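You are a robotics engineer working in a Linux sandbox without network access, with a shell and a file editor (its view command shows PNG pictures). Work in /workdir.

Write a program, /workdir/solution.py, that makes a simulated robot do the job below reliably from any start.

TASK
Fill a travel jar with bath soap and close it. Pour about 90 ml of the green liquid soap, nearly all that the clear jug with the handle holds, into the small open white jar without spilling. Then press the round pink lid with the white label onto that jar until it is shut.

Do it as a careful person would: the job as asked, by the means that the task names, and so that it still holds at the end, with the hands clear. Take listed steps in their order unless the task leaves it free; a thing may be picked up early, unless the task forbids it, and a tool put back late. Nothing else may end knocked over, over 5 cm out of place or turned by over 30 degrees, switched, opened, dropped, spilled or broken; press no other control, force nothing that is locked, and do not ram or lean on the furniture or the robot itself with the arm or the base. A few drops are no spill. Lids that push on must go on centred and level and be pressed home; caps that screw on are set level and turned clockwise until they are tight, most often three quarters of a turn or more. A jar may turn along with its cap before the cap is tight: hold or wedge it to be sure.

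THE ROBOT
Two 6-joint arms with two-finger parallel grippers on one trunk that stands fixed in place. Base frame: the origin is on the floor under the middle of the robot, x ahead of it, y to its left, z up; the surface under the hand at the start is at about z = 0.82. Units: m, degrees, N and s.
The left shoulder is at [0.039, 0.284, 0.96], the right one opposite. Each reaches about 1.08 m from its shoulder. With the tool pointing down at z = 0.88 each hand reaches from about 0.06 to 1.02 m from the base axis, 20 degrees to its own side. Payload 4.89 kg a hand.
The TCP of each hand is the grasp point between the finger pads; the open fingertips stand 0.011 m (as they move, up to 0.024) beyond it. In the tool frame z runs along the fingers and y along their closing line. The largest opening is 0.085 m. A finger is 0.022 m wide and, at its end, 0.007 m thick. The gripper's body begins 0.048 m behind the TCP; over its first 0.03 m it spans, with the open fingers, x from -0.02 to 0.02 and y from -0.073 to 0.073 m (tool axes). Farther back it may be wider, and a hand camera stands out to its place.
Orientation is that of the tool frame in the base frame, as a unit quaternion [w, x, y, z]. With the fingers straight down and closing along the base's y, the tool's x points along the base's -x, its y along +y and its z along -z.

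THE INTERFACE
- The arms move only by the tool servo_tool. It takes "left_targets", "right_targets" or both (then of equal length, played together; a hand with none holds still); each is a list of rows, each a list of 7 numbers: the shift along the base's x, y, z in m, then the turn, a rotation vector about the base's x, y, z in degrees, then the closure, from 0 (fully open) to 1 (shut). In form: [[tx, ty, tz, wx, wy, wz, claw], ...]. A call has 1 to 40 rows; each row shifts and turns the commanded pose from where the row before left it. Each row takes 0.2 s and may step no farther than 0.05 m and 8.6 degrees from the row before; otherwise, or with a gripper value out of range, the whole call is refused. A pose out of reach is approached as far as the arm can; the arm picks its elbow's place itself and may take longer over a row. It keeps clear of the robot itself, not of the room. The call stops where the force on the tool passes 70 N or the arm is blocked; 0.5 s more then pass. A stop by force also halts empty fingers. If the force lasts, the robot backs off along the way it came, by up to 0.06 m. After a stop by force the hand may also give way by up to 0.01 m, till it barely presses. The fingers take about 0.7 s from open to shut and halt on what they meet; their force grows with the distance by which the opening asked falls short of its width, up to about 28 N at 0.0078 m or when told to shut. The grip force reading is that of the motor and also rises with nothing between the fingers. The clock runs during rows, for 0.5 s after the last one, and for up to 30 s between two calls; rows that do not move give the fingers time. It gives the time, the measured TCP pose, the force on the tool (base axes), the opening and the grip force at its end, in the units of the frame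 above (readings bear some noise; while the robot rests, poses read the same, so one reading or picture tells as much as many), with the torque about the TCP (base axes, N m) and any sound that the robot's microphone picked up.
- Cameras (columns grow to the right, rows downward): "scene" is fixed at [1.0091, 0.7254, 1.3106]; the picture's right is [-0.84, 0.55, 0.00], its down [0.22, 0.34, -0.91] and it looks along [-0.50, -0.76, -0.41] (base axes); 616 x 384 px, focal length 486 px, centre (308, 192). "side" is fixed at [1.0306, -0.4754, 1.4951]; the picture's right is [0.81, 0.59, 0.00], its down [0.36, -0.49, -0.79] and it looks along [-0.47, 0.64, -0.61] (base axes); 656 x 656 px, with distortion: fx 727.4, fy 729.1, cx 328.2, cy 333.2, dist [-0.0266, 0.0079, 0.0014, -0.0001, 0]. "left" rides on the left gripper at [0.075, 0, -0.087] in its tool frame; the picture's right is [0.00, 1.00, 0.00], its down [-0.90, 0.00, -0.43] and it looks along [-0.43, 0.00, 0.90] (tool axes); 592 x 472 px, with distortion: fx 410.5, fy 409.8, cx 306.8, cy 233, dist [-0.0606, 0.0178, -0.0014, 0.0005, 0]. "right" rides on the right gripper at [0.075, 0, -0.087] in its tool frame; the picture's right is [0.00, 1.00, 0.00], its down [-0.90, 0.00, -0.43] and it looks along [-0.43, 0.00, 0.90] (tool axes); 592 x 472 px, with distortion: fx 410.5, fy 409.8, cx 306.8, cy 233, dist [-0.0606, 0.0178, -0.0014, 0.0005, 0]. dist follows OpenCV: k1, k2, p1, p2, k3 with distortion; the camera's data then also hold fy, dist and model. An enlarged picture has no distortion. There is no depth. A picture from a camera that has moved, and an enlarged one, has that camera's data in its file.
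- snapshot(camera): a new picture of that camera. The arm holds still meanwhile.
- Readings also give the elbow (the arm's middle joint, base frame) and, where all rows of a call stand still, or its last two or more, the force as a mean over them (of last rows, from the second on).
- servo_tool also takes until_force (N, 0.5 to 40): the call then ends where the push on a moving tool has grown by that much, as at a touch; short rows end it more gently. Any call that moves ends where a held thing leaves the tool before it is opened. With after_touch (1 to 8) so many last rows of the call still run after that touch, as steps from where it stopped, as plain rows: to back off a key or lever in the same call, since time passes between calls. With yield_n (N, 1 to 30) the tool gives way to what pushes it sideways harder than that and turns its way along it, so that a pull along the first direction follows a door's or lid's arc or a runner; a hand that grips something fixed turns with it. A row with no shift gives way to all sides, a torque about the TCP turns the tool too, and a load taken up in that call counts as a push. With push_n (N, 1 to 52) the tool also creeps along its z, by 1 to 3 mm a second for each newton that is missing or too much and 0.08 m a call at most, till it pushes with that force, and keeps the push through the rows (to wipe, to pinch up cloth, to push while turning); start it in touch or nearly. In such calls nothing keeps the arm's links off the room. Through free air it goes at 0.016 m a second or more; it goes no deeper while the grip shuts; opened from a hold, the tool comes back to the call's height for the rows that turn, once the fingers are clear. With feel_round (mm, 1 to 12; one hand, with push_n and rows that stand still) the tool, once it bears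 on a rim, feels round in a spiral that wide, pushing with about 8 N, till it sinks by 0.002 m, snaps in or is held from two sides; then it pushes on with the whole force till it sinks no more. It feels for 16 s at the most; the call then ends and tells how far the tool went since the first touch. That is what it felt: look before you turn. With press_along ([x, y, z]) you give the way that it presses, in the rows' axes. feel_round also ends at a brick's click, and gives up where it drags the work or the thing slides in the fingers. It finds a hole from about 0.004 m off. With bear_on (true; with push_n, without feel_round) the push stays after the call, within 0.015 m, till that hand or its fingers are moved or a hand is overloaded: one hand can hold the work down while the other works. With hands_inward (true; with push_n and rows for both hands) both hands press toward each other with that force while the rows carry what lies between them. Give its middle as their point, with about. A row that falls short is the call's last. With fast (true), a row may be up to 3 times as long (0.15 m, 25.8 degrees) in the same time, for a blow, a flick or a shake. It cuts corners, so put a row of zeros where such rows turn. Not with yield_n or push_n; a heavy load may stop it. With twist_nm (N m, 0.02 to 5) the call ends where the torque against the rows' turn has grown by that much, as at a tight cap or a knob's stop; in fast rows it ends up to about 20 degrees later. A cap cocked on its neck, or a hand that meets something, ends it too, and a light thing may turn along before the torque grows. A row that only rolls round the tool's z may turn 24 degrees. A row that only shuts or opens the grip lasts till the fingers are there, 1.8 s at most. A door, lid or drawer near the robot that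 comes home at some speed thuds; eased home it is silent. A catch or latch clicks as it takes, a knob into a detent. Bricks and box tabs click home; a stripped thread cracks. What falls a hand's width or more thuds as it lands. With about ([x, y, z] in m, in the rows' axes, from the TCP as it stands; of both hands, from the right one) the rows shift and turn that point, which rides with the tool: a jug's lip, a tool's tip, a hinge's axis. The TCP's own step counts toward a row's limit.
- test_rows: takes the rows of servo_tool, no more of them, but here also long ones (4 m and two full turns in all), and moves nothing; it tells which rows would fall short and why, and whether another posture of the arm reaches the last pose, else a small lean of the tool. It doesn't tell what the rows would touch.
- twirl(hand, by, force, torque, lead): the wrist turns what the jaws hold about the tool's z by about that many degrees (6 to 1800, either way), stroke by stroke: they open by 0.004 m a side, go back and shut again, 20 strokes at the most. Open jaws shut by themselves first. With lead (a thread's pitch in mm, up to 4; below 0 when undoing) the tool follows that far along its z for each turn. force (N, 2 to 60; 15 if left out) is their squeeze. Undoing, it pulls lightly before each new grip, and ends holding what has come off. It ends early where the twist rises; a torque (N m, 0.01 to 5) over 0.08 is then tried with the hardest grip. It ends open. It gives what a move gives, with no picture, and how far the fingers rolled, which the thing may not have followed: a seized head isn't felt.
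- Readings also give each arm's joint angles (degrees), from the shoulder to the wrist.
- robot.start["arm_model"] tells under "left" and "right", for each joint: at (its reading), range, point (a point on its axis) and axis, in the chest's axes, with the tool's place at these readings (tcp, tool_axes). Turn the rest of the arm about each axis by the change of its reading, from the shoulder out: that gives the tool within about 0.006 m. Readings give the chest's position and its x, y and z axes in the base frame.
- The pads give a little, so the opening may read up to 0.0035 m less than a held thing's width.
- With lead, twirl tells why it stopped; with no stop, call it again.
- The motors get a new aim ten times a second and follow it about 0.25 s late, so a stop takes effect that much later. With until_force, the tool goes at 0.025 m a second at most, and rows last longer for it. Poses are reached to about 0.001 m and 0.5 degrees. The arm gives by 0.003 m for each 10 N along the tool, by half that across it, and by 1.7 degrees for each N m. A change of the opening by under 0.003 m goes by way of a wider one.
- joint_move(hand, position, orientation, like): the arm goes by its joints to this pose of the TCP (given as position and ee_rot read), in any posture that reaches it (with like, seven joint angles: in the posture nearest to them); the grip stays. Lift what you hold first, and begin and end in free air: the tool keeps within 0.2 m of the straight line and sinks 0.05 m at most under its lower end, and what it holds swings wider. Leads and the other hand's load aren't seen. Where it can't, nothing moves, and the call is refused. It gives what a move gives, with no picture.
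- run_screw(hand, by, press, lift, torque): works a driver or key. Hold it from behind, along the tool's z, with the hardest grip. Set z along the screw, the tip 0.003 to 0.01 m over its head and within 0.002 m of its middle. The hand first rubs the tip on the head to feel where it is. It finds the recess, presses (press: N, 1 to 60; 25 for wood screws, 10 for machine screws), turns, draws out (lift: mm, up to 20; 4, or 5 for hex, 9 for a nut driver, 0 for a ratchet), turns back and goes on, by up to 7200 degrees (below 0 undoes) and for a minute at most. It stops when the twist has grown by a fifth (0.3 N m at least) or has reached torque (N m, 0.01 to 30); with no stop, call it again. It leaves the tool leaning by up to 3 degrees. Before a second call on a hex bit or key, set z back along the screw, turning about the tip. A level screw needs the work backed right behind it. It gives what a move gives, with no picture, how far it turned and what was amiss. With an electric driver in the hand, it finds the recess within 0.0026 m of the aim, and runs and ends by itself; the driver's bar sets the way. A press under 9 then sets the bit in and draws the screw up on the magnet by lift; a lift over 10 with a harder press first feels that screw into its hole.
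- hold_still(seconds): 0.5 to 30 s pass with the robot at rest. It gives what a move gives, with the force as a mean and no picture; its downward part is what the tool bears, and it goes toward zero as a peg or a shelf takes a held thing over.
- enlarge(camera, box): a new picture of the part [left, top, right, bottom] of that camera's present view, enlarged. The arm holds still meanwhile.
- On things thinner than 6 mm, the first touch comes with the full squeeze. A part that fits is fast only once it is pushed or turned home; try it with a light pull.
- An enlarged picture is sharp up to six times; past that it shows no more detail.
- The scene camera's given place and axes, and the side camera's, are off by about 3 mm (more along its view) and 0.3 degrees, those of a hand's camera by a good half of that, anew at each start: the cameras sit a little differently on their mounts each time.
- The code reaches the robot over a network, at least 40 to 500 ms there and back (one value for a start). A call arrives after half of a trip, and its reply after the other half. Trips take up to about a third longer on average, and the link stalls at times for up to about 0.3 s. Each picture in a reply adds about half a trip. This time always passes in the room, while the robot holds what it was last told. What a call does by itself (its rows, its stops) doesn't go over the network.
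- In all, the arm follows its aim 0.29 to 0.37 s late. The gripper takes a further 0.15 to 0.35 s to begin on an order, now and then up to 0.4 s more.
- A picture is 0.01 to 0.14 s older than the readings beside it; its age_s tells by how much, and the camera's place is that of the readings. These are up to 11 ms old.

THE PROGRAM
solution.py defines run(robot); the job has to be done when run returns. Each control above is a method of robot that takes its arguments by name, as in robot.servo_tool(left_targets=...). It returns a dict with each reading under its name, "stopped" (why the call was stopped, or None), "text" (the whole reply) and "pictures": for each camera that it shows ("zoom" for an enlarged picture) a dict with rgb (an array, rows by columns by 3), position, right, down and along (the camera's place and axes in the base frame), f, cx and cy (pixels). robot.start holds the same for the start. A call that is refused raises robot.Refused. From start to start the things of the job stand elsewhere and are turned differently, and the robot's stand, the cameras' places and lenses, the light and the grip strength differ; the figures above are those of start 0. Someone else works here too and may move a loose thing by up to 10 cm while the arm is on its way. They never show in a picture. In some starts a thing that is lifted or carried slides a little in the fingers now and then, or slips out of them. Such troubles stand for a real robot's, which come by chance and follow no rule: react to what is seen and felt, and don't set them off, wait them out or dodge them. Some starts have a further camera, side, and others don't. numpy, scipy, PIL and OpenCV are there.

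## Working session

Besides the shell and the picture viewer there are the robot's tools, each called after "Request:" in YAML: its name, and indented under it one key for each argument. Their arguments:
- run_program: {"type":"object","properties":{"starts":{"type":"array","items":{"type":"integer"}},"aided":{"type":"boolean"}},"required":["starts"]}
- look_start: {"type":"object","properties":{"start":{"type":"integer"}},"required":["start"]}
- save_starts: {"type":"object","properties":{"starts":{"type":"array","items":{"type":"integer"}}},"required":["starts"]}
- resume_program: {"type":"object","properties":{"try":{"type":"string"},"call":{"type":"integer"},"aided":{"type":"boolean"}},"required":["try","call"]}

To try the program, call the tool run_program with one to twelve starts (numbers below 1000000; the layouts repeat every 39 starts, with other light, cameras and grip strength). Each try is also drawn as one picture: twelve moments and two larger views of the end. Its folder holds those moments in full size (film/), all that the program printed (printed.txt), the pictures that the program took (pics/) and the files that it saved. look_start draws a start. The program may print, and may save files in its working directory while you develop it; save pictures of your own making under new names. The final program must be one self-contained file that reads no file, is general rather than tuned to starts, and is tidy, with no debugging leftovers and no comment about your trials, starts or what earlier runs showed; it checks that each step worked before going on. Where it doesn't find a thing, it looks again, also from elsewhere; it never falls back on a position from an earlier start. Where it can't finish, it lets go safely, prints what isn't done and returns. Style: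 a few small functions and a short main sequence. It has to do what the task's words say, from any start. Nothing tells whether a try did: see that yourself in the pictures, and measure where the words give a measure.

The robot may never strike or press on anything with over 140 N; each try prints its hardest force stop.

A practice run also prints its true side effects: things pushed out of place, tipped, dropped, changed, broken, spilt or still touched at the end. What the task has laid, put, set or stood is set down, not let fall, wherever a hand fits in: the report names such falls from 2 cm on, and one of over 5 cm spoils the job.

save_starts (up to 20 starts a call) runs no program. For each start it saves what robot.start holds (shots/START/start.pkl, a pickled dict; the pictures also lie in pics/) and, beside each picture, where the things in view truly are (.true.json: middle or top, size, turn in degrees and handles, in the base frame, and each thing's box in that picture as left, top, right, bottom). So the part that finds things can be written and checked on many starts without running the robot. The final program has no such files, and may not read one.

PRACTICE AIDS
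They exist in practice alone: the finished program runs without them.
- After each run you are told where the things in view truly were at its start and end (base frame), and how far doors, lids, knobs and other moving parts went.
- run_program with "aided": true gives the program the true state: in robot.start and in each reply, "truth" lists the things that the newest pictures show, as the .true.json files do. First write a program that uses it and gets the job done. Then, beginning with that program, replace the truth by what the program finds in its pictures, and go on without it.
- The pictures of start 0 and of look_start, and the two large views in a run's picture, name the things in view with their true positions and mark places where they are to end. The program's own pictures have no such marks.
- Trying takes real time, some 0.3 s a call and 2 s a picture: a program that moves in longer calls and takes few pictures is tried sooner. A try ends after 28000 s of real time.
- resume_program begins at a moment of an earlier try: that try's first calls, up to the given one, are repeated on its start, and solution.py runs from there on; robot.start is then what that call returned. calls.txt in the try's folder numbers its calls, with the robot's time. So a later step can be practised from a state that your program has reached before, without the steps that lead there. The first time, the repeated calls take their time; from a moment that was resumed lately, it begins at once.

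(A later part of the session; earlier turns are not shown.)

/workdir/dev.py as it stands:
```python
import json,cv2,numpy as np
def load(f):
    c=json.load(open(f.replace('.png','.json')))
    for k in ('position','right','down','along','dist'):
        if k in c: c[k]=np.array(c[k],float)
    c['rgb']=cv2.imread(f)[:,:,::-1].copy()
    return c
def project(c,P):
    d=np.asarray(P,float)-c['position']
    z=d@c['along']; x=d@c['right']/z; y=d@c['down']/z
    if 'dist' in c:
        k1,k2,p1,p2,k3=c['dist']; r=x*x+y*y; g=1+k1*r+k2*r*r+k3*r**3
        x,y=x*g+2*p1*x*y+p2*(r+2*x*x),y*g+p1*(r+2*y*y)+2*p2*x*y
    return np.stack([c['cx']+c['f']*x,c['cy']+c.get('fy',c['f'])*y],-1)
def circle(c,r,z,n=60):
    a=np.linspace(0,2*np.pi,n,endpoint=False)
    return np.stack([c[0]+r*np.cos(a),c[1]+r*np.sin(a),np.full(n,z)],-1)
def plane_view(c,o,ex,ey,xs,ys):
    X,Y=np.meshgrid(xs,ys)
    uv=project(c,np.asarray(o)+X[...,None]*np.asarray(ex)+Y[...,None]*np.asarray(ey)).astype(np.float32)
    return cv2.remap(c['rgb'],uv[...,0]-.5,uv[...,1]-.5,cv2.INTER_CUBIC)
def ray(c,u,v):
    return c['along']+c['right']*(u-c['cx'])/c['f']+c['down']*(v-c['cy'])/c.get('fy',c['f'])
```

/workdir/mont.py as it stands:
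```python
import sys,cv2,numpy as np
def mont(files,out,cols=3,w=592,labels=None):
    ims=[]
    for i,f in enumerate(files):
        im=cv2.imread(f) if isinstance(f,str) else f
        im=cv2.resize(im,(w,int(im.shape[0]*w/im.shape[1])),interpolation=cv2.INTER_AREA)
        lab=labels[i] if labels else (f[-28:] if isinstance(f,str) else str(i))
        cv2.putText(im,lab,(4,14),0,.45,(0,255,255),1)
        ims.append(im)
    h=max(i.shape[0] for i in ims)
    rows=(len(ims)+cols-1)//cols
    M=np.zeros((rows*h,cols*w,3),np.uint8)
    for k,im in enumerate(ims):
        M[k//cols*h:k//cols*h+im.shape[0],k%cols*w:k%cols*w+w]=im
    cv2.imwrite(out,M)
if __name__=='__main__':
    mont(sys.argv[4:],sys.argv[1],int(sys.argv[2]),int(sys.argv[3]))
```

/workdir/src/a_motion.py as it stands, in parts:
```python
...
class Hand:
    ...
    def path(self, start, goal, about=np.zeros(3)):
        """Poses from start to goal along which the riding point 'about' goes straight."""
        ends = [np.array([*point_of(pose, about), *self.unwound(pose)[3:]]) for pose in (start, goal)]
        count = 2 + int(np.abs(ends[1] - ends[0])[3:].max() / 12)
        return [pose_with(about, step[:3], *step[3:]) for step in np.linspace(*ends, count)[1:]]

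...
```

```bash
cd /workdir && ls runs/006_start1/pics runs/006_start1 && cat runs/006_start1/printed.txt | cut -c1-330 | head -60
```

```text
runs/006_start1:
calls.txt
film
film.png
piclog.json
pics
printed.txt
solution.py

runs/006_start1/pics:
000_left.json
000_left.png
000_right.json
000_right.png
000_scene.json
000_scene.png
000_side.json
000_side.png
002_right.json
002_right.png
004_left.json
004_left.png
009_left.json
009_left.png
010_zoom.json
010_zoom.png
015_left.json
015_left.png
018_left.json
018_left.png
020_left.json
020_left.png
024_left.json
024_left.png
027_left.json
027_left.png
029_right.json
029_right.png
030_zoom.json
030_zoom.png
032_zoom.json
032_zoom.png
034_zoom.json
034_zoom.png
038_zoom.json
038_zoom.png
042_zoom.json
042_zoom.png
046_zoom.json
046_zoom.png
050_zoom.json
050_zoom.png
054_zoom.json
054_zoom.png
058_zoom.json
058_zoom.png
062_zoom.json
062_zoom.png
066_zoom.json
066_zoom.png
073_left.json
073_left.png
082_right.json
082_right.png
084_right.json
084_right.png
088_right.json
088_right.png
090_right.json
090_right.png
093_right.json
093_right.png
095_right.json
095_right.png
098_right.json
098_right.png
101_right.json
101_right.png
#1 servo right [play<follow<move] t=1.6 p=[0.646, -0.2002, 1.2457] w=0.0853 F=[-0.1, 0.0, 0.0] q=[44, 62, 89, 8]  | jug ([0.624, 0.231, 0.883], -19.0, 0) | jar ([0.744, -0.05, 0.845], 90.0, 0) | lid ([0.7, -0.18, 0.825], 0.0, 0)
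#2 snaps right []
#3 servo left [play<follow<move] t=4.7 p=[0.6452, 0.2496, 1.2455] w=0.0853 F=[-0.5, 0.1, 0.1] q=[48, 63, 90, 3] 
#4 snaps left []
#5 servo right [follow<move<park] t=8.4 p=[0.4197, -0.3794, 1.12] w=0.0853 F=[0.0, -0.2, -0.3] q=[110, 89, 90, -16] 
#6 servo left [follow<move<top_look] t=10.5 p=[0.662, 0.2128, 1.1147] w=0.0853 F=[0.4, -0.2, -0.5] q=[54, 66, 88, 6] 
#7 snaps left [top_look]
#8 enlar left [zoom]
PLAN left (30, 270, array([  0.5272,  -0.0882,   1.0974, 190.    ,  34.    ]))
#9 servo right [follow<move<park] t=13.5 p=[0.4197, -0.3803, 1.1203] w=0.0853 F=[0.1, -0.4, -0.4] q=[110, 89, 90, -15] 
#10 servo left [play<follow<move] t=18.8 p=[0.6565, 0.3256, 1.0287] w=0.0509 F=[-0.2, -0.4, 0.4] q=[83, 86, 65, -127] 
#11 servo left [play<follow<move] t=20.4 p=[0.6564, 0.3249, 0.9685] w=0.0509 F=[0.0, 0.2, -0.4] q=[89, 94, 65, -127] 
#12 snaps left []
#13 servo left [play<follow] t=25.5 p=[0.6437, 0.2916, 0.908] w=0.0509 F=[0.1, 0.2, -0.6] q=[96, 105, 64, -124] 
#14 snaps left []
#15 servo left [play<grip] t=28.5 p=[0.6439, 0.2916, 0.9082] w=0.0102 F=[0.2, 0.4, -1.0] q=[96, 105, 64, -124]  | jug ([0.623, 0.231, 0.883], -19.0, 0) in left [-42.9   0.1 -53.9] lean 30.0
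#16 snaps left []
#17 servo left [play<follow<move] t=31.6 p=[0.6449, 0.2914, 0.9779] w=0.0102 F=[0.2, -0.4, -1.9] q=[91, 95, 65, -124]  | jug ([0.624, 0.231, 0.951], -19.0, 1) in left [-42.2   0.1 -55. ] lean 29.7
#18 servo left [play<follow<move] t=34.8 p=[0.6358, 0.2633, 1.0609] w=0.0102 F=[0.0, -0.1, -1.4] q=[88, 102, 94, -105]  | jug ([0.624, 0.228, 1.002], -19.0, 36) in left [-41.8  -0.2 -55.7] lean -4.6
#19 snaps left []
#20 servo left [play<follow<move] t=43.5 p=[0.744, -0.1583, 1.0334] w=0.0102 F=[-0.2, -0.5, -2.0] q=[37, 100, 67, 118]  | jug ([0.744, -0.167, 0.957], 180.0, 79) in left [-24.6   0.2 -72.8] lean -25.2
#21 snaps left []
#22 servo right [play<follow<move] t=47.3 p=[0.5278, -0.0882, 1.0966] w=0.0853 F=[1.0, 0.9, -0.2] q=[113, 144, 99, 13] 
#23 snaps right []
#24 enlar right [zoom]
#25 enlar right [zoom]
RIM [-0.0015 -0.001   0.    ]
#26 servo left [play<follow<move] t=52.9 p=[0.744, -0.1274, 1.0161] w=0.0102 F=[-0.3, -0.7, 0.5] q=[60, 121, 51, 115]  | jug ([0.744, -0.158, 0.945], 180.0, 96) in left [-24.5  -0.2 -73.4] lean -41.7
#27 enlar right [zoom]
#28 servo left [play<follow] t=57.0 p=[0.7441, -0.119, 1.0169] w=0.0102 F=[-0.2, -0.1, 0.2] q=[63, 125, 47, 115]  | jug ([0.744, -0.154, 0.948], 180.0, 100) in left [-25.2  -0.1 -73.1] lean -46.0
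#29 hold_  []
#30 enlar right [zoom]
POUR 76.0 0.0
#31 servo left [play<follow] t=63.3 p=[0.7444, -0.1105, 1.0186] w=0.0102 F=[-0.4, 0.6, -0.6] q=[66, 129, 43, 116]  | jug ([0.744, -0.151, 0.953], -180.0, 104) in left [-24.4  -0.6 -73.1] lean -50.1
#32 hold_  []
#33 enlar right [zoom]
POUR 80.0 0.0
#34 servo left [play<follow] t=69.3 p=[0.7438, -0.1001, 1.02] w=0.0102 F=[0.1, -0.3, -0.3] q=[69, 132, 39, 115]  | jug ([0.744, -0.145, 0.957], 180.0, 108) in left [-24.7   0.1 -73.3] lean -54.1
#35 hold_  []
#36 enlar right [zoom]
POUR 84.0 0.0
#37 servo left [play<follow] t=75.3 p=[0.744, -0.0915, 1.021] w=0.0102 F=[-0.3, 0.3, -0.6] q=[72, 135, 35, 115]  | jug ([0.744, -0.14, 0.961], 180.0, 112) in left [-25.1  -0.1 -72.9] lean -58.0
#38 hold_  []
#39 enlar right [zoom]
POUR 88.0 0.0
#40 servo left [play<follow] t=81.3 p=[0.7441, -0.0826, 1.0235] w=0.0102 F=[0.6, -1.1, -0.7] q=[74, 138, 30, 115]  | jug ([0.743, -0.135, 0.967], 180.0, 116) in left [-25.1  -0.7 -72.9] lean -61.9
#41 hold_  [] | jug ([0.743, -0.136, 0.967], 180.0, 116) in left [-24.4  -0.5 -73.7] lean -61.8
#42 enlar right [zoom]
POUR 92.0 0.0
#43 servo left [play<follow] t=87.6 p=[0.744, -0.0733, 1.0236] w=0.0102 F=[0.2, 0.1, -0.7] q=[76, 142, 26, 116]  | jug ([0.744, -0.13, 0.972], 180.0, 120) in left [-24.3   0.2 -72.7] lean -66.2
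#44 hold_  [] | jug ([0.743, -0.13, 0.972], 180.0, 120) in left [-24.4  -0.7 -72.8] lean -66.2
#45 enlar right [zoom]
POUR 96.0 0.0
#46 servo left [play<follow] t=93.5 p=[0.7442, -0.0628, 1.0269] w=0.0102 F=[-0.4, 0.8, -1.4] q=[78, 147, 22, 117]  | jug ([0.744, -0.123, 0.979], -180.0, 124) in left [-24.4  -0.5 -72.9] lean -70.0
#47 hold_  []
#48 enlar right [zoom]
POUR 100.0 0.0
#49 servo left [play<follow<move] t=99.9 p=[0.7442, -0.1264, 1.0165] w=0.0102 F=[-0.7, 0.5, -1.3] q=[60, 121, 51, 116]  | jug ([0.744, -0.157, 0.946], -180.0, 96) in left [-24.7  -0.3 -72.8] lean -42.2
#50 servo left [play<follow<move] t=102.3 p=[0.744, -0.1581, 1.0334] w=0.0102 F=[-0.5, 0.2, -0.9] q=[37, 100, 68, 118]  | jug ([0.743, -0.167, 0.957], 180.0, 79) in left [-24.1  -0.7 -73. ] lean -24.9
#51 enlar right [zoom] | jug ([0.743, -0.167, 0.956], 180.0, 79) in left [-24.5  -0.7 -73.9] lean -24.9
```

View /workdir/start0/pics/000_side.png

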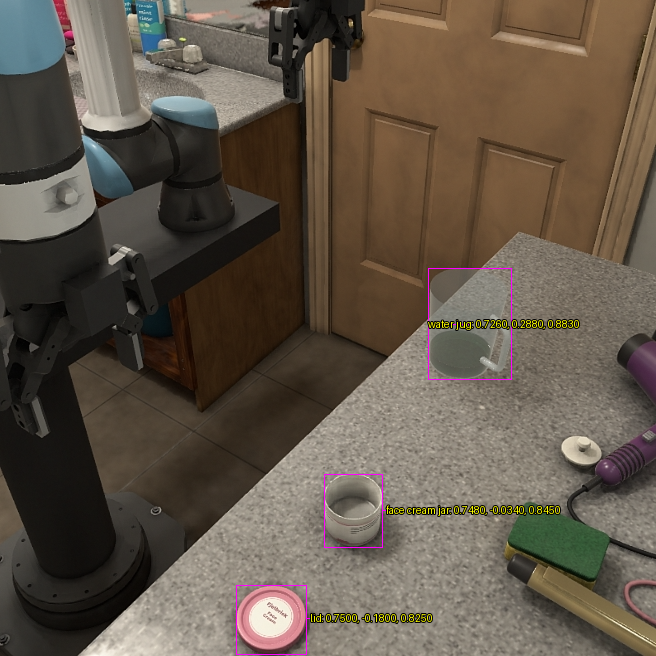

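```bash
cd /workdir && for s in 0 2 3 5 7 10 17 22; do echo == $s; grep -E 'jug \(.*in (left|right)' runs/006_start$s/printed.txt | sed -E 's/^(#[0-9]+) .*(t=[0-9.]+).* (w=[0-9.]+).*\| jug \(\[[^]]*\], ([-0-9.]+), ([0-9]+)\) in [a-z]+ (\[[^]]*\]) lean ([-0-9.]+).*/\1 \2 \3 tilt \5 \6 lean \7/' | grep -v hold_ | grep -v enlar | awk '{printf "%s; ", $0} END {print ""}' | tr -s ' ' | cut -c1-1500; done
```

```text
== 0
#17 t=25.7 w=0.0102 tilt 0 [-55. -0. -41.6] lean 14.9; #18 t=28.3 w=0.0102 tilt 35 [-55.1 0.5 -41.6] lean -19.6; #20 t=33.3 w=0.0102 tilt 56 [-54.7 0.1 -41.5] lean -40.2; #26 t=39.6 w=0.0102 tilt 73 [-54.4 -0.1 -41.3] lean -57.0; #28 t=42.8 w=0.0102 tilt 77 [-54.7 0.4 -41.4] lean -61.0; #31 t=47.5 w=0.0102 tilt 81 [-54.6 0.2 -41.2] lean -65.0; #34 t=51.8 w=0.0102 tilt 84 [-54.4 0.4 -42.1] lean -68.1; #37 t=55.1 w=0.0102 tilt 85 [-54.5 0.2 -41.2] lean -69.2; #40 t=58.3 w=0.0102 tilt 86 [-55.1 0.2 -41.7] lean -70.0; #43 t=62.2 w=0.0102 tilt 72 [-54.5 0.4 -42. ] lean -56.9; #44 t=64.1 w=0.0102 tilt 56 [-54.7 0.4 -42.2] lean -40.0; #47 t=70.1 w=0.0102 tilt 39 [-53.3 -0.3 -45.1] lean -20.1; #48 t=72.1 w=0.0102 tilt 3 [-54.4 0.4 -44.8] lean 15.1; #49 t=73.2 w=0.0102 tilt 5 [-53.2 0.1 -46.8] lean 14.9; #51 t=75.0 w=0.0102 tilt 5 [-52.9 0.5 -46.5] lean 15.1; #52 t=77.0 w=0.0519 tilt 0 [-45.7 0.1 -49.8] lean 15.1; 
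== 2
#15 t=28.0 w=0.0099 tilt 0 [-40.9 0.8 -57.5] lean 30.2; #17 t=30.4 w=0.0099 tilt 0 [-40.4 1.8 -57.6] lean 29.7; #18 t=33.1 w=0.0099 tilt 35 [-40.3 1.9 -58.1] lean -4.9; #20 t=37.2 w=0.0099 tilt 55 [-40.4 1.1 -57.6] lean -24.9; #22 t=42.5 w=0.0853 tilt 55 [-40.8 1.4 -58.2] lean -24.9; #23 snaps left [] | jug ([0.887, -0.169, 0.965], 0.0, 55) in right [-40.4 1.4 -57.3] lean -24.9; #26 t=46.5 w=0.0099 tilt 72 [-40. 1.1 -57.7] lean -41.9; #28 t=50.0 w=0.0099 tilt 76 [-40.2 1. -57.9] lean -45.9; #31 t=55.1 w=0.0099 tilt 80 [-40. 1.3 -58. ] lean -50.1; #34 t=59.7 w=0.0099 tilt 83 [-40.4 0.7 -57.2] lean -53.2; #37 t=63.5 w=0.0099 tilt 85 [-40.3 0.7 -57.6] lean -54.4; #40 t=66.8 w=0.0099 tilt 85 [-40.6 0.9 -57.8] lean -55.2; #43 t=71.0 w=0.0099 tilt 72 [-40.3 0.6 -57. ] lean -42.0; #44 t=73.1 w=0.0099 tilt 55 [-40.2 1.3 -58.3] lean -25.3; #46 t=78.6 w=0.0853 tilt 55 [-40.7 1.2 -57.2] lean -25.3; #47 t=82.3 w=0.0099 tilt 35 [-40.7 0.9 -57.5] lean -4.7; #48 t=84.4 w=0.0099 tilt 0 [-40.8 1.4 -58.3] lean 29.9; #49 t=85.7 w=0.0099 tilt 0 [-40.8 1.5 -57.7] lean 30.3; #50 snaps right [] | jug ([0.69, -0.003, 0.894], 74.0, 0) in right [-40.3 1.5 -58.5] lean 30.3; #51 t=88.4 w=0.0099 tilt 0 [-40.5 1. -57.4] lean 30.4; 
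== 3
#15 t=26.8 w=0.0099 tilt 0 [-42.4 1.7 -52.3] lean 29.7; #17 t=29.7 w=0.0099 tilt 0 [-42.1 1.4 -52.7] lean 29.9; #18 t=32.5 w=0.0099 tilt 34 [-42.4 1.4 -52.6] lean -4.7; #20 t=41.0 w=0.0099 tilt 55 [-42.1 0.7 -52.5] lean -25.3; #21 snaps left [] | jug ([0.621, -0.106, 0.969], 179.0, 55) in left [-43. 0.7 -52.1] lean -25.3; #26 t=49.7 w=0.0099 tilt 71 [-42.6 0.9 -52.5] lean -41.6; #28 t=53.8 w=0.0099 tilt 76 [-42.4 1.3 -52.2] lean -46.3; #31 t=59.5 w=0.0099 tilt 79 [-42. 0.8 -52.8] lean -49.7; #34 t=65.5 w=0.0099 tilt 84 [-42.4 1.9 -52.5] lean -54.1; #37 t=70.3 w=0.0099 tilt 86 [-42.2 1.4 -52.6] lean -56.0; #40 t=75.1 w=0.0099 tilt 88 [-42.9 1. -52.9] lean -57.9; #43 t=79.8 w=0.0099 tilt 89 [-42.2 1. -52.7] lean -59.7; #46 t=84.4 w=0.0099 tilt 91 [-42.3 1.1 -52.2] lean -61.5; #49 t=89.7 w=0.0099 tilt 72 [-42.4 1.1 -52.9] lean -41.8; #50 t=91.9 w=0.0099 tilt 55 [-42.1 0.8 -52.4] lean -25.1; #53 t=103.3 w=0.0099 tilt 35 [-42.7 0.9 -52.6] lean -5.2; #54 t=105.6 w=0.0099 tilt 1 [-42.8 0.7 -52.5] lean 30.3; #55 t=107.0 w=0.0099 tilt 0 [-42.6 0.7 -52.5] lean 29.9; #57 t=110.7 w=0.0099 tilt 1 [-43.1 1.3 -52.8] lean 30.3; #58 t=112.9 w=0.0512 tilt 0 [-43.6 1.5 -53. ] lean 30.2; 
== 5
#15 t=19.6 w=0.0101 tilt 0 [-42.7 -0.1 -53.2] lean 29.8; #17 t=21.6 w=0.0101 tilt 24 [-25.1 -0.8 -72.2] lean 29.9; #18 t=24.1 w=0.0101 tilt 58 [-25.6 0. -72.1] lean -4.4; #19 snaps left [] | jug ([0.626, 0.101, 0.986], -165.0, 58) in left [-24.8 -1.2 -71.2] lean -4.4; #20 t=26.9 w=0.0101 tilt 79 [-25.5 -1.1 -72.5] lean -25.4; #21 snaps left [] | jug ([0.786, -0.103, 0.958], -180.0, 79) in left [-25.5 -0.1 -72.4] lean -25.4; #22 t=30.2 w=0.0851 tilt 79 [-25.4 -0.2 -72.4] lean -25.2; #26 t=33.4 w=0.0101 tilt 95 [-25.1 -0. -72.8] lean -41.8; #28 t=36.4 w=0.0101 tilt 100 [-25.3 -1. -71.7] lean -46.2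; #31 t=40.8 w=0.0101 tilt 103 [-25.1 -0.1 -71.8] lean -49.9; #34 t=45.3 w=0.0101 tilt 108 [-25.4 -0.5 -71.5] lean -54.0; #37 t=49.9 w=0.0101 tilt 112 [-25.2 -0.2 -71.9] lean -58.2; #40 t=54.5 w=0.0101 tilt 116 [-25.7 -0.5 -72.7] lean -62.1; #43 t=59.0 w=0.0101 tilt 119 [-25.7 -0.6 -71.8] lean -65.9; #46 t=63.5 w=0.0101 tilt 124 [-25.5 -0.8 -72.4] lean -70.1; #49 t=68.3 w=0.0101 tilt 95 [-25.2 0. -71.8] lean -41.8; #50 t=70.2 w=0.0101 tilt 79 [-25.2 -0.3 -72.2] lean -25.2; #53 t=75.6 w=0.0101 tilt 62 [-22.1 0. -75.6] lean -4.7; #54 t=77.4 w=0.0101 tilt 27 [-23.1 -0.5 -75.6] lean 29.9; #55 t=78.5 w=0.0101 tilt 7 [-38.7 -0.9 -62.3] lean 30.7; #57 t=79.9 w=0.0101 tilt 6 [-40.8 -1.7 -61.4] lean 30.1; #58 t=81.6 w=0.0515 tilt 0 [-34.8 -0.1 -64.8] lean 30.0; 
== 7
#16 t=21.5 w=0.0099 tilt 0 [-43.2 1. -53.4] lean 29.9; #18 t=23.8 w=0.0099 tilt 0 [-42.6 1.2 -54. ] lean 29.9; #19 t=26.3 w=0.0099 tilt 35 [-42.8 0.7 -54.2] lean -4.7; #21 t=31.1 w=0.0099 tilt 62 [-40.3 0.6 -61.1] lean -25.6; #23 t=35.2 w=0.0852 tilt 62 [-39.2 0.7 -60.7] lean -25.6; #24 snaps right [] | jug ([0.77, 0.078, 0.961], -180.0, 62) in left [-39.2 -0.3 -60.7] lean -25.6; #27 t=38.6 w=0.0099 tilt 79 [-41.6 0.2 -64. ] lean -41.8; #29 t=41.6 w=0.0099 tilt 83 [-41.6 0.2 -63.7] lean -45.8; #32 t=45.8 w=0.0099 tilt 86 [-41.8 -0.4 -64.5] lean -48.7; #35 t=49.5 w=0.0099 tilt 88 [-41.9 -0. -63.7] lean -50.8; #38 t=53.4 w=0.0099 tilt 90 [-41.7 0.1 -64.4] lean -53.6; #41 t=56.8 w=0.0099 tilt 79 [-42.1 -0.2 -64.1] lean -42.0; #42 t=58.7 w=0.0099 tilt 62 [-42. -0.1 -64. ] lean -24.8; #44 t=62.8 w=0.0852 tilt 62 [-42.2 0.3 -63.8] lean -24.9; #45 t=63.6 w=0.0852 tilt 62 [-41.1 0.4 -64. ] lean -24.8; #46 t=68.3 w=0.0099 tilt 54 [-33.2 -0. -75.4] lean -5.2; #47 t=70.2 w=0.0099 tilt 19 [-33.4 -0.1 -76.2] lean 29.9; #48 t=71.3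 w=0.0099 tilt 6 [-44.9 1.2 -68.1] lean 31.0; #49 snaps left [] | jug ([0.722, 0.373, 0.889], 66.0, 6) in left [-44.6 0.2 -67.9] lean 31.0; #50 t=73.5 w=0.0099 tilt 0 [-50.2 1.2 -62.5] lean 30.3; 
== 10
#18 t=29.6 w=0.0104 tilt 1 [-42.9 0.4 -52.1] lean 29.8; #19 t=32.1 w=0.0104 tilt 35 [-42.9 -0. -52.3] lean -4.7; #21 t=39.4 w=0.0104 tilt 56 [-43.4 -0.1 -52.2] lean -25.6; #23 t=42.6 w=0.0851 tilt 56 [-43.3 -0.2 -51.3] lean -25.6; #24 t=43.6 w=0.0851 tilt 56 [-42.6 0. -51.8] lean -25.6; #28 t=46.9 w=0.0104 tilt 72 [-42.9 -0.3 -51.6] lean -41.8; #30 t=50.0 w=0.0104 tilt 76 [-43.2 -0.1 -51.9] lean -45.7; #33 t=54.8 w=0.0104 tilt 80 [-43. 0.5 -52.1] lean -50.0; #36 t=59.4 w=0.0104 tilt 85 [-42.8 -0. -52.1] lean -54.3; #39 t=62.9 w=0.0104 tilt 86 [-43.3 -0.1 -51.8] lean -55.7; #42 t=66.0 w=0.0104 tilt 88 [-43.1 -0.1 -52.1] lean -57.1; #45 t=69.1 w=0.0104 tilt 88 [-43.4 0. -51.7] lean -57.2; #48 t=72.2 w=0.0104 tilt 89 [-43.1 0.1 -52. ] lean -58.1; #51 t=75.1 w=0.0104 tilt 90 [-42.8 0.1 -52.3] lean -59.1; #54 t=78.0 w=0.0104 tilt 90 [-43.1 0.7 -52.4] lean -59.4; #57 t=81.1 w=0.0104 tilt 91 [-43. 0.2 -52.2] lean -60.4; #60 t=84.1 w=0.0104 tilt 91 [-43. -0.3 -52.7] lean -60.7; #63 t=87.2 w=0.0104 tilt 92 [-42.8 -0.6 -52.6] lean -61.7; #66 t=91.3 w=0.0104 tilt 73 [-43. -0.4 -52.7] lean -42.3; #67 t=93.2 w=0.0104 tilt 56 [-42.8 -0.2 -52.4] lean -25.1; #70 t=103.7 w=0.0104 tilt 35 [-43.3 -0.3 -52.3] lean -4.8; #71 t=105.6 w=0.0104 tilt 1 [-43.6 -0.3 -52.1] lean 29.8; #72 t=106.7 w=0.0104 tilt 0 [-42.8 0.3 -51.5] lean 30.0; #73 snaps right [] | jug ([0.608, -0.064, 0.898], -171.0, 0) in right [-42.3 0.3 -52.3] lean 30.0; #74 t=109.4 w=0.0104 tilt 0 [-43.4 -0.2 -51.7] lean 30.3; 
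== 17
#17 t=28.8 w=0.01 tilt 0 [-43.3 -0.5 -54.8] lean 29.9; #18 t=31.5 w=0.01 tilt 35 [-43. 0.4 -54.9] lean -4.8; #20 t=40.9 w=0.01 tilt 58 [-41.6 0.3 -58.1] lean -24.5; #21 t=42.3 w=0.01 tilt 58 [-40.8 0.3 -59.4] lean -25.2; #23 t=47.0 w=0.0854 tilt 58 [-41.4 -0. -59. ] lean -25.1; #27 t=51.5 w=0.01 tilt 75 [-41.2 0.1 -58.4] lean -41.7; #29 t=55.1 w=0.01 tilt 79 [-40.7 0.8 -58.9] lean -46.0; #32 t=60.4 w=0.01 tilt 83 [-41.5 -0.1 -59. ] lean -50.0; #35 t=64.8 w=0.01 tilt 85 [-41.7 -0.4 -58.8] lean -52.2; #38 t=68.8 w=0.01 tilt 86 [-41.3 0.2 -58.6] lean -53.2; #41 t=72.3 w=0.01 tilt 87 [-40.8 -0.2 -59. ] lean -53.9; #44 t=76.4 w=0.01 tilt 75 [-41.4 0.3 -59.2] lean -42.0; #45 t=78.5 w=0.01 tilt 58 [-40.8 0.1 -58.4] lean -24.9; #47 t=83.1 w=0.0854 tilt 58 [-41.9 0. -58.8] lean -25.0; #48 t=92.1 w=0.01 tilt 39 [-41. 0.1 -59.2] lean -5.9; #49 t=93.5 w=0.01 tilt 38 [-41.4 0.1 -58.4] lean -5.1; #50 t=95.6 w=0.01 tilt 3 [-41.5 0.1 -58.1] lean 30.0; #51 t=97.0 w=0.01 tilt 3 [-41.6 -0.3 -59.1] lean 30.1; #53 t=99.5 w=0.01 tilt 3 [-41.3 0.2 -58.8] lean 30.3; #54 t=101.4 w=0.0511 tilt 0 [-38.5 0.9 -59.1] lean 29.9; 
== 22
#15 t=18.4 w=0.0098 tilt 0 [-43. 0.2 -51.9] lean 29.8; #17 t=20.5 w=0.0098 tilt 0 [-42.6 0.7 -53.1] lean 29.9; #18 t=23.1 w=0.0098 tilt 35 [-42.1 0.9 -52.7] lean -4.8; #20 t=28.7 w=0.0098 tilt 55 [-42.4 1.1 -52.4] lean -25.1; #26 t=35.2 w=0.0098 tilt 72 [-41.7 0.6 -52.7] lean -41.7; #28 t=38.2 w=0.0098 tilt 76 [-42.6 0.1 -53.1] lean -46.3; #31 t=42.7 w=0.0098 tilt 80 [-42.5 0.7 -52.8] lean -49.5; #34 t=47.5 w=0.0098 tilt 84 [-41.9 0.6 -52.5] lean -54.2; #37 t=51.2 w=0.0098 tilt 87 [-42.3 0.2 -52.4] lean -56.4; #40 t=54.0 w=0.0098 tilt 87 [-42.8 1.1 -52.5] lean -56.9; #43 t=57.0 w=0.0098 tilt 88 [-42. 1.2 -53.1] lean -57.7; #46 t=59.8 w=0.0098 tilt 88 [-42.1 0.2 -52.3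] lean -58.0; #49 t=62.9 w=0.0098 tilt 89 [-42.3 0.8 -53.1] lean -59.3; #52 t=65.7 w=0.0098 tilt 90 [-41.9 0.4 -53.2] lean -59.5; #55 t=68.8 w=0.0098 tilt 91 [-42.1 0.8 -52.9] lean -60.7; #58 t=71.6 w=0.0098 tilt 91 [-42.1 0.2 -52.4] lean -61.2; #61 t=74.4 w=0.0098 tilt 92 [-42. 0.7 -52.2] lean -61.6; #64 t=77.5 w=0.0098 tilt 93 [-42. 0.2 -52.5] lean -62.6; #67 t=81.5 w=0.0098 tilt 72 [-41.8 0.5 -52.7] lean -42.1; #68 t=83.5 w=0.0098 tilt 55 [-42.3 0.1 -52.2] lean -24.9; #70 t=86.8 w=0.0851 tilt 55 [-42.2 0.9 -52.3] lean -24.9; #71 t=90.7 w=0.0098 tilt 35 [-42.3 0.5 -53. ] lean -5.3; #72 t=92.7 w=0.0098 tilt 0 [-42.3 0.8 -52.7] lean 30.0; #73 t=93.8 w=0.0098 tilt 0 [-41.9 0.4 -53.2] lean 30.3; #75 t=96.5 w=0.0098 tilt 0 [-42.5 0.7 -52.5] lean 30.3; 
```

```bash
cd /workdir && for s in 0 1 2 3 5 7 10 17 22; do echo == $s; grep -E 'lid \(.*in (left|right)' runs/006_start$s/printed.txt | sed -E 's/^(#[0-9]+) .*(t=[0-9.]+).* (w=[0-9.]+).*\| lid \(\[[^]]*\], ([-0-9.]+), ([0-9]+)\) in [a-z]+ (\[[^]]*\]) lean ([-0-9.]+).*/\1 \3 yaw \4 tilt \5 \6/' | grep -v hold_ | grep -v snaps | awk '{printf "%s; ", $0} END {print ""}' | tr -s ' ' | cut -c1-700; done; python mont.py pics/m1.png 3 592 runs/006_start1/pics/{015_left,020_left,024_left,027_left,029_right,030_zoom}.png
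```

```text
== 0
#61 w=0.0721 yaw 0.0 tilt 0 [ 0.7 0.5 -15.7]; #63 w=0.0721 yaw 0.0 tilt 0 [ 0.8 -0.2 -15.8]; #65 w=0.0721 yaw 0.0 tilt 0 [ 0.3 0.2 -16.2]; #67 w=0.0721 yaw 0.0 tilt 0 [ 1.1 0.2 -15.9]; #69 w=0.0721 yaw 0.0 tilt 2 [ 0.5 -0. -15.4]; #71 w=0.0849 yaw 0.0 tilt 9 [ -0.1 0.3 -16.3]; 
== 1
#69 w=0.0718 yaw 5.0 tilt 0 [ 1. -0.5 -17. ]; #71 w=0.0718 yaw 5.0 tilt 0 [ 0.9 0.3 -16.7]; #73 w=0.071 yaw 10.0 tilt 0 [ 1.1 0.3 -17. ]; #75 w=0.071 yaw 11.0 tilt 2 [ 0.5 0.4 -17. ]; #77 w=0.0851 yaw 10.0 tilt 10 [ -0.3 -0.4 -17.2]; 
== 2
#62 w=0.0719 yaw 0.0 tilt 0 [ -0.7 -0.6 -16. ]; #64 w=0.0719 yaw 0.0 tilt 0 [ -0.3 0.4 -16.4]; #66 w=0.0719 yaw 0.0 tilt 0 [ -0.7 -0.2 -16. ]; #68 w=0.0719 yaw 1.0 tilt 0 [ -1.6 -0.1 -16.6]; #70 w=0.0719 yaw 1.0 tilt 0 [ -0.9 -0.5 -16.4]; 
== 3
#67 w=0.0721 yaw 0.0 tilt 0 [ -0.2 -0.3 -16.3]; #69 w=0.0721 yaw 0.0 tilt 0 [ -0.6 0.3 -17.1]; #71 w=0.0721 yaw 0.0 tilt 0 [ 0.5 0.1 -17. ]; #73 w=0.0721 yaw 0.0 tilt 1 [ 0. -0.4 -16.5]; #75 w=0.0721 yaw 0.0 tilt 7 [ 0.6 -0.3 -16.3]; #77 w=0.0851 yaw 0.0 tilt 0 [ 2.7 -1. -20.1]; 
== 5
#69 w=0.0722 yaw 0.0 tilt 1 [ -0.5 0.4 -15.9]; #71 w=0.0722 yaw 0.0 tilt 2 [ -0.3 -0.2 -15.6]; #73 w=0.0716 yaw 5.0 tilt 0 [ -0.9 0. -16.2]; #75 w=0.0716 yaw 5.0 tilt 0 [ -0.7 -0.2 -16.6]; 
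== 7
#62 w=0.0724 yaw 0.0 tilt 0 [ -1.3 -0.3 -14.2]; #64 w=0.0724 yaw 0.0 tilt 0 [ -1.1 0.5 -14.8]; #65 w=0.0724 yaw 0.0 tilt 1 [ -1.3 0.2 -14.4]; #66 w=0.0724 yaw 0.0 tilt 1 [ -1.3 -0.1 -14.5]; 
== 10
#85 w=0.0719 yaw 0.0 tilt 0 [ 1.1 0.3 -15.7]; #87 w=0.0719 yaw 0.0 tilt 1 [ 1.4 0.5 -15.7]; #89 w=0.0719 yaw 1.0 tilt 1 [ 1.3 0.4 -15.7]; #91 w=0.0719 yaw 1.0 tilt 1 [ 1.4 -0.3 -15.7]; #93 w=0.0719 yaw 1.0 tilt 8 [ 1.2 0.3 -15.7]; 
== 17
#63 w=0.0721 yaw 0.0 tilt 0 [ 0.4 0.4 -15.6]; #65 w=0.0721 yaw 0.0 tilt 0 [ 0.3 -0.4 -16.2]; #67 w=0.0721 yaw 0.0 tilt 0 [ 0.1 0.5 -15.5]; #69 w=0.0721 yaw 0.0 tilt 0 [ 0.7 -0.2 -16.1]; #71 w=0.0721 yaw 0.0 tilt 0 [ 0.8 0.3 -15.5]; #73 w=0.0853 yaw 0.0 tilt 10 [ 0.8 -0.7 -17.5]; 
== 22
#87 w=0.0721 yaw 0.0 tilt 0 [ 1.8 0.4 -15.8]; #89 w=0.0721 yaw 0.0 tilt 0 [ 1.3 -0.5 -15.3]; #91 w=0.0721 yaw -1.0 tilt 0 [ 1.7 -0.6 -15.9]; #93 w=0.0721 yaw -1.0 tilt 6 [ 0.9 0.2 -15.3]; #95 w=0.0852 yaw -1.0 tilt 5 [ 1.9 0.2 -14.4]; 
```

View /workdir/pics/m1.png

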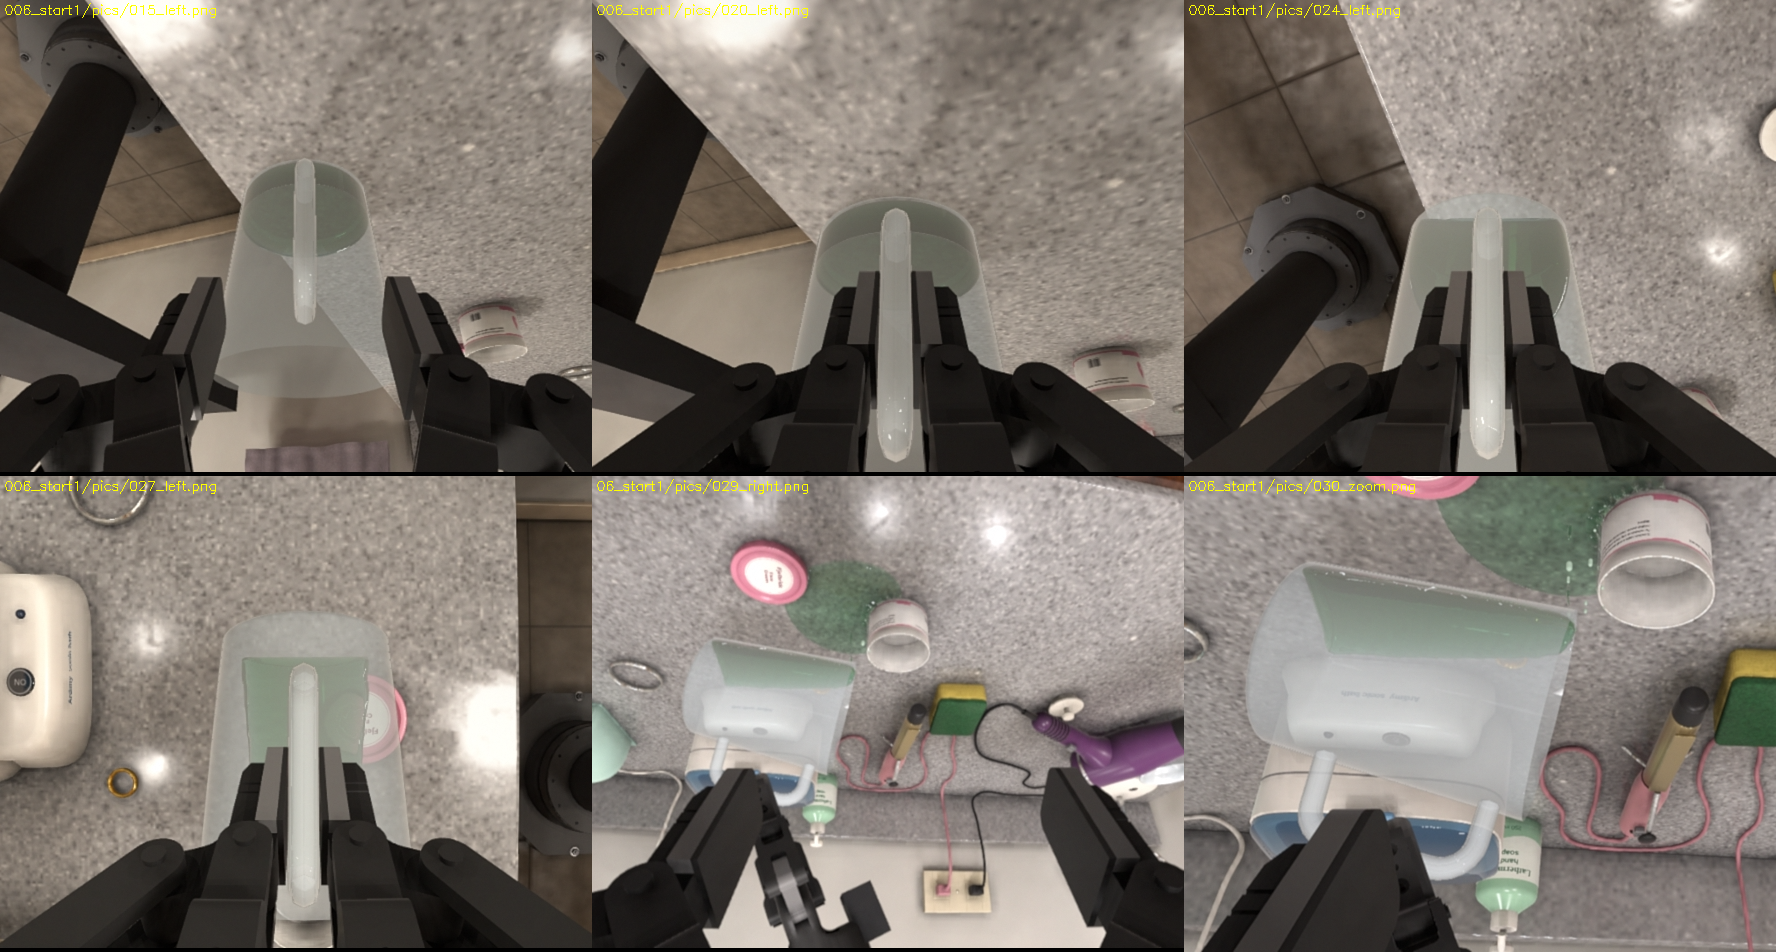

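```bash
cd /workdir && cat > ds.py <<'E'
import json,glob,os,numpy as np
from dev import load
from scipy.spatial.transform import Rotation
def pics(run):
    """yield (file, log entry) in order"""
    L=json.load(open(run+'/piclog.json')); F=sorted(glob.glob(run+'/pics/*.png')); out=[]
    used=set()
    for e in L:
        for f in F:
            if f in used or not f.endswith('_'+e['cam']+'.png'): continue
            j=f.replace('.png','.json')
            if not os.path.exists(j): continue
            if np.allclose(json.load(open(j))['position'],e['pos'],atol=3e-4): used.add(f); out.append((f,e)); break
    return out
def hand_of(e,h):
    p,(w,x,y,z),o=e['hands'][h]; return np.array(p),Rotation.from_quat([x,y,z,w]).as_matrix()*[1,-1,-1],o
E
cat > t6.py <<'E'
from ds import *; import cv2; from mont import mont
from scipy import ndimage
ims=[];lab=[]
for s in (0,2,5,7,17,22):
    P=[(f,e) for f,e in pics(f'runs/006_start{s}') if e['cam'] in('left','right') and e['hands'][e['cam']][2]<.02]
    for f,e in (P[1],P[2],P[-1]) if s in (0,7,17) else (P[1],):
        c=load(f); im=ndimage.gaussian_filter(c['rgb'].astype(float),(1,1,0))[80:,130:480]
        br=np.log(im[...,2]+10)-np.log(im[...,0]+10); br-=np.median(br)
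        ims+= [c['rgb'][80:,130:480,::-1].copy(), cv2.cvtColor(np.clip(100+br*900,0,255).astype(np.uint8),cv2.COLOR_GRAY2BGR)]; lab+=[f[9:],'']
mont(ims,'pics/m1.png',6,300,lab)
E
python t6.py
```

```text
(no output)
```

View /workdir/pics/m1.png

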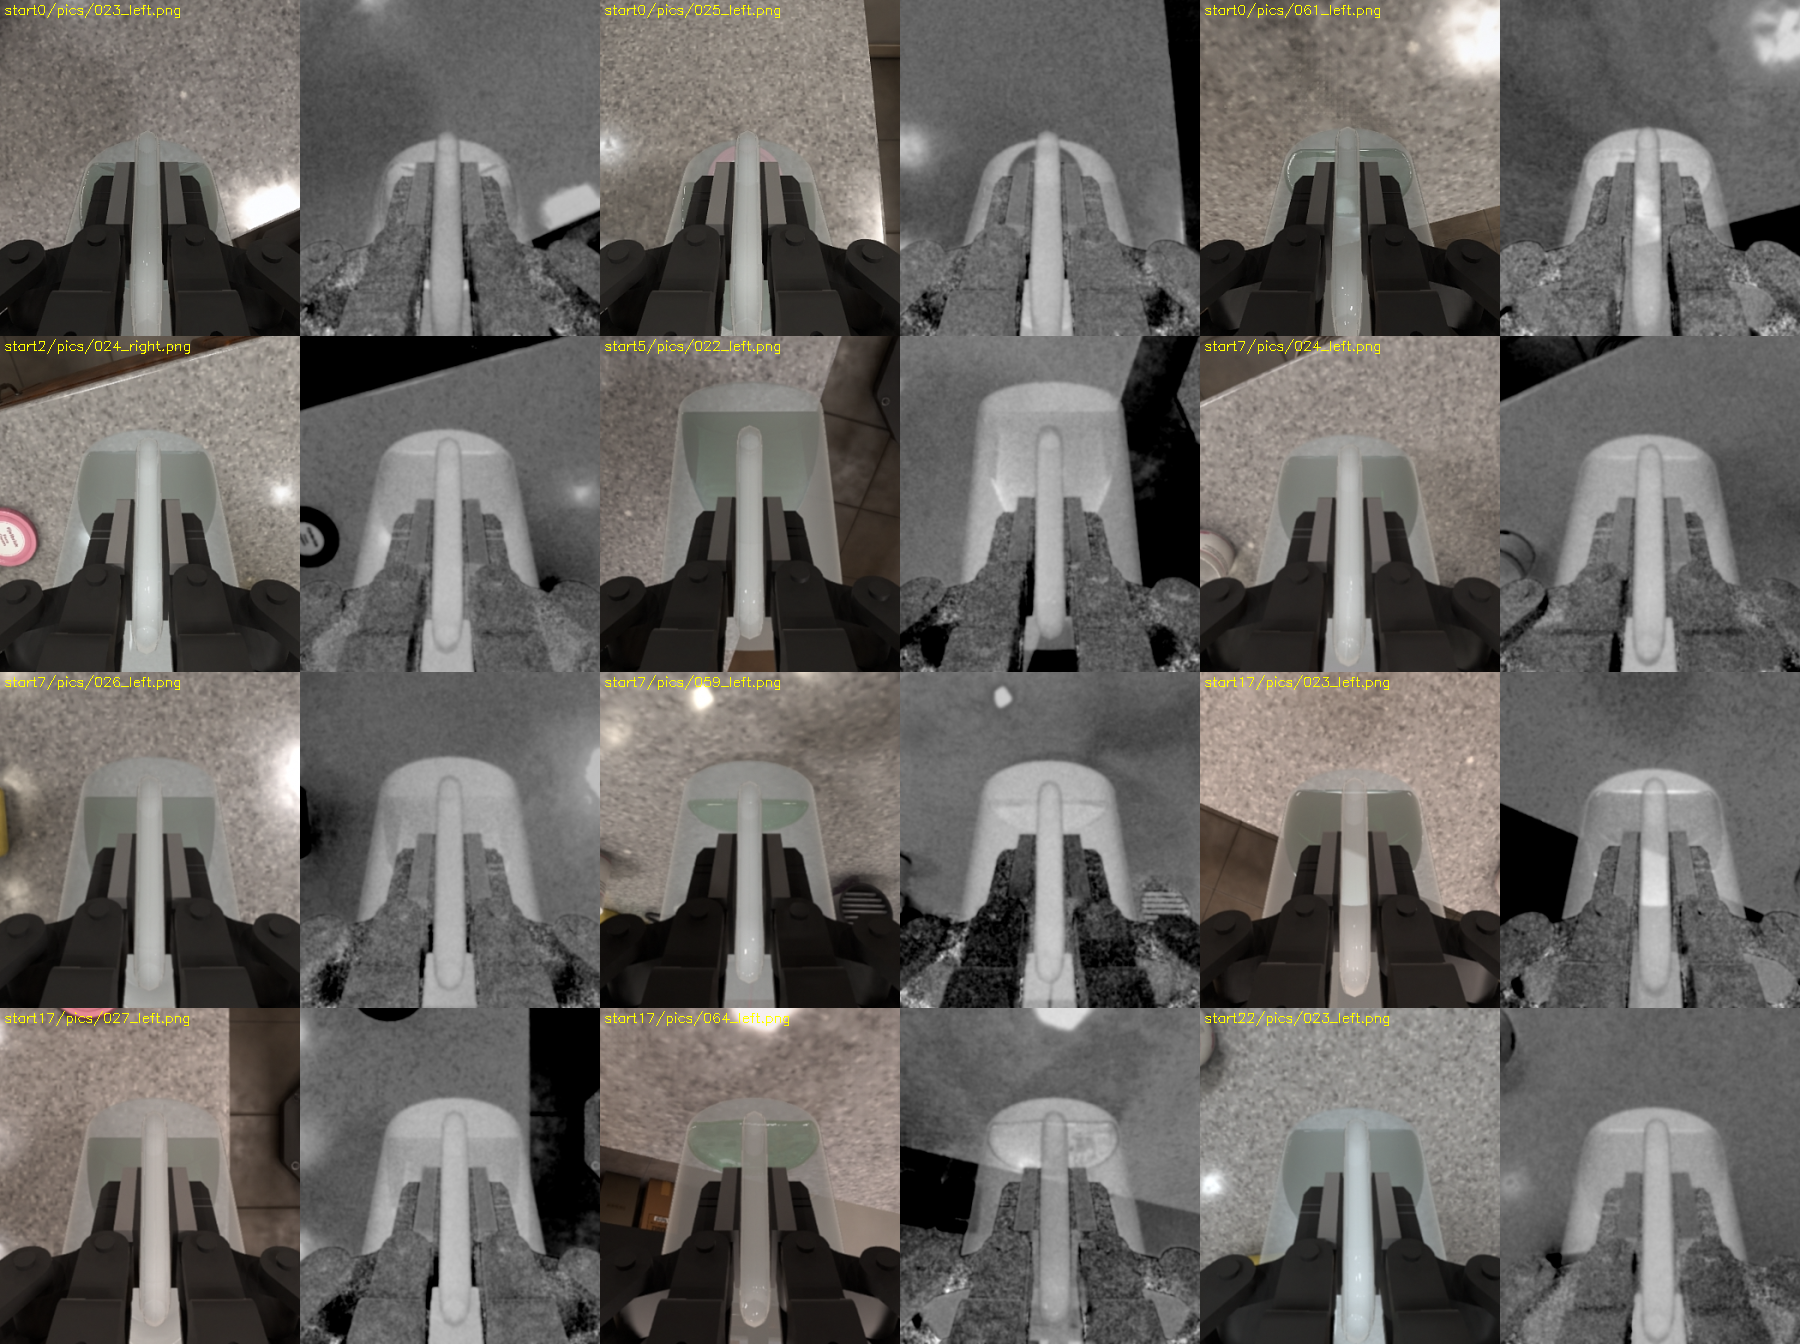

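```bash
cd /workdir && cat > t6.py <<'E'
from ds import *; import cv2; from mont import mont
from scipy import ndimage
ims=[];lab=[]
for s in (0,7,22):
    P=pics(f'runs/006_start{s}'); P=[p for p in P if p[1]['n']>0]
    for f,e in (P[0],P[1],P[3],P[-4] if s!=7 else P[4]):
        c=load(f); im=ndimage.gaussian_filter(c['rgb'].astype(float),(1,1,0))
        br=np.log(im[...,2]+10)-np.log(im[...,0]+10); br-=np.median(br)
        a=cv2.resize(c['rgb'][:,:,::-1],(592,472)); b=cv2.resize(cv2.cvtColor(np.clip(100+br*900,0,255).astype(np.uint8),cv2.COLOR_GRAY2BGR),(592,472))
        ims+= [a,b]; lab+=[f[9:],'']
mont(ims,'pics/m1.png',4,400,lab)
E
python t6.py
```

```text
(no output)
```

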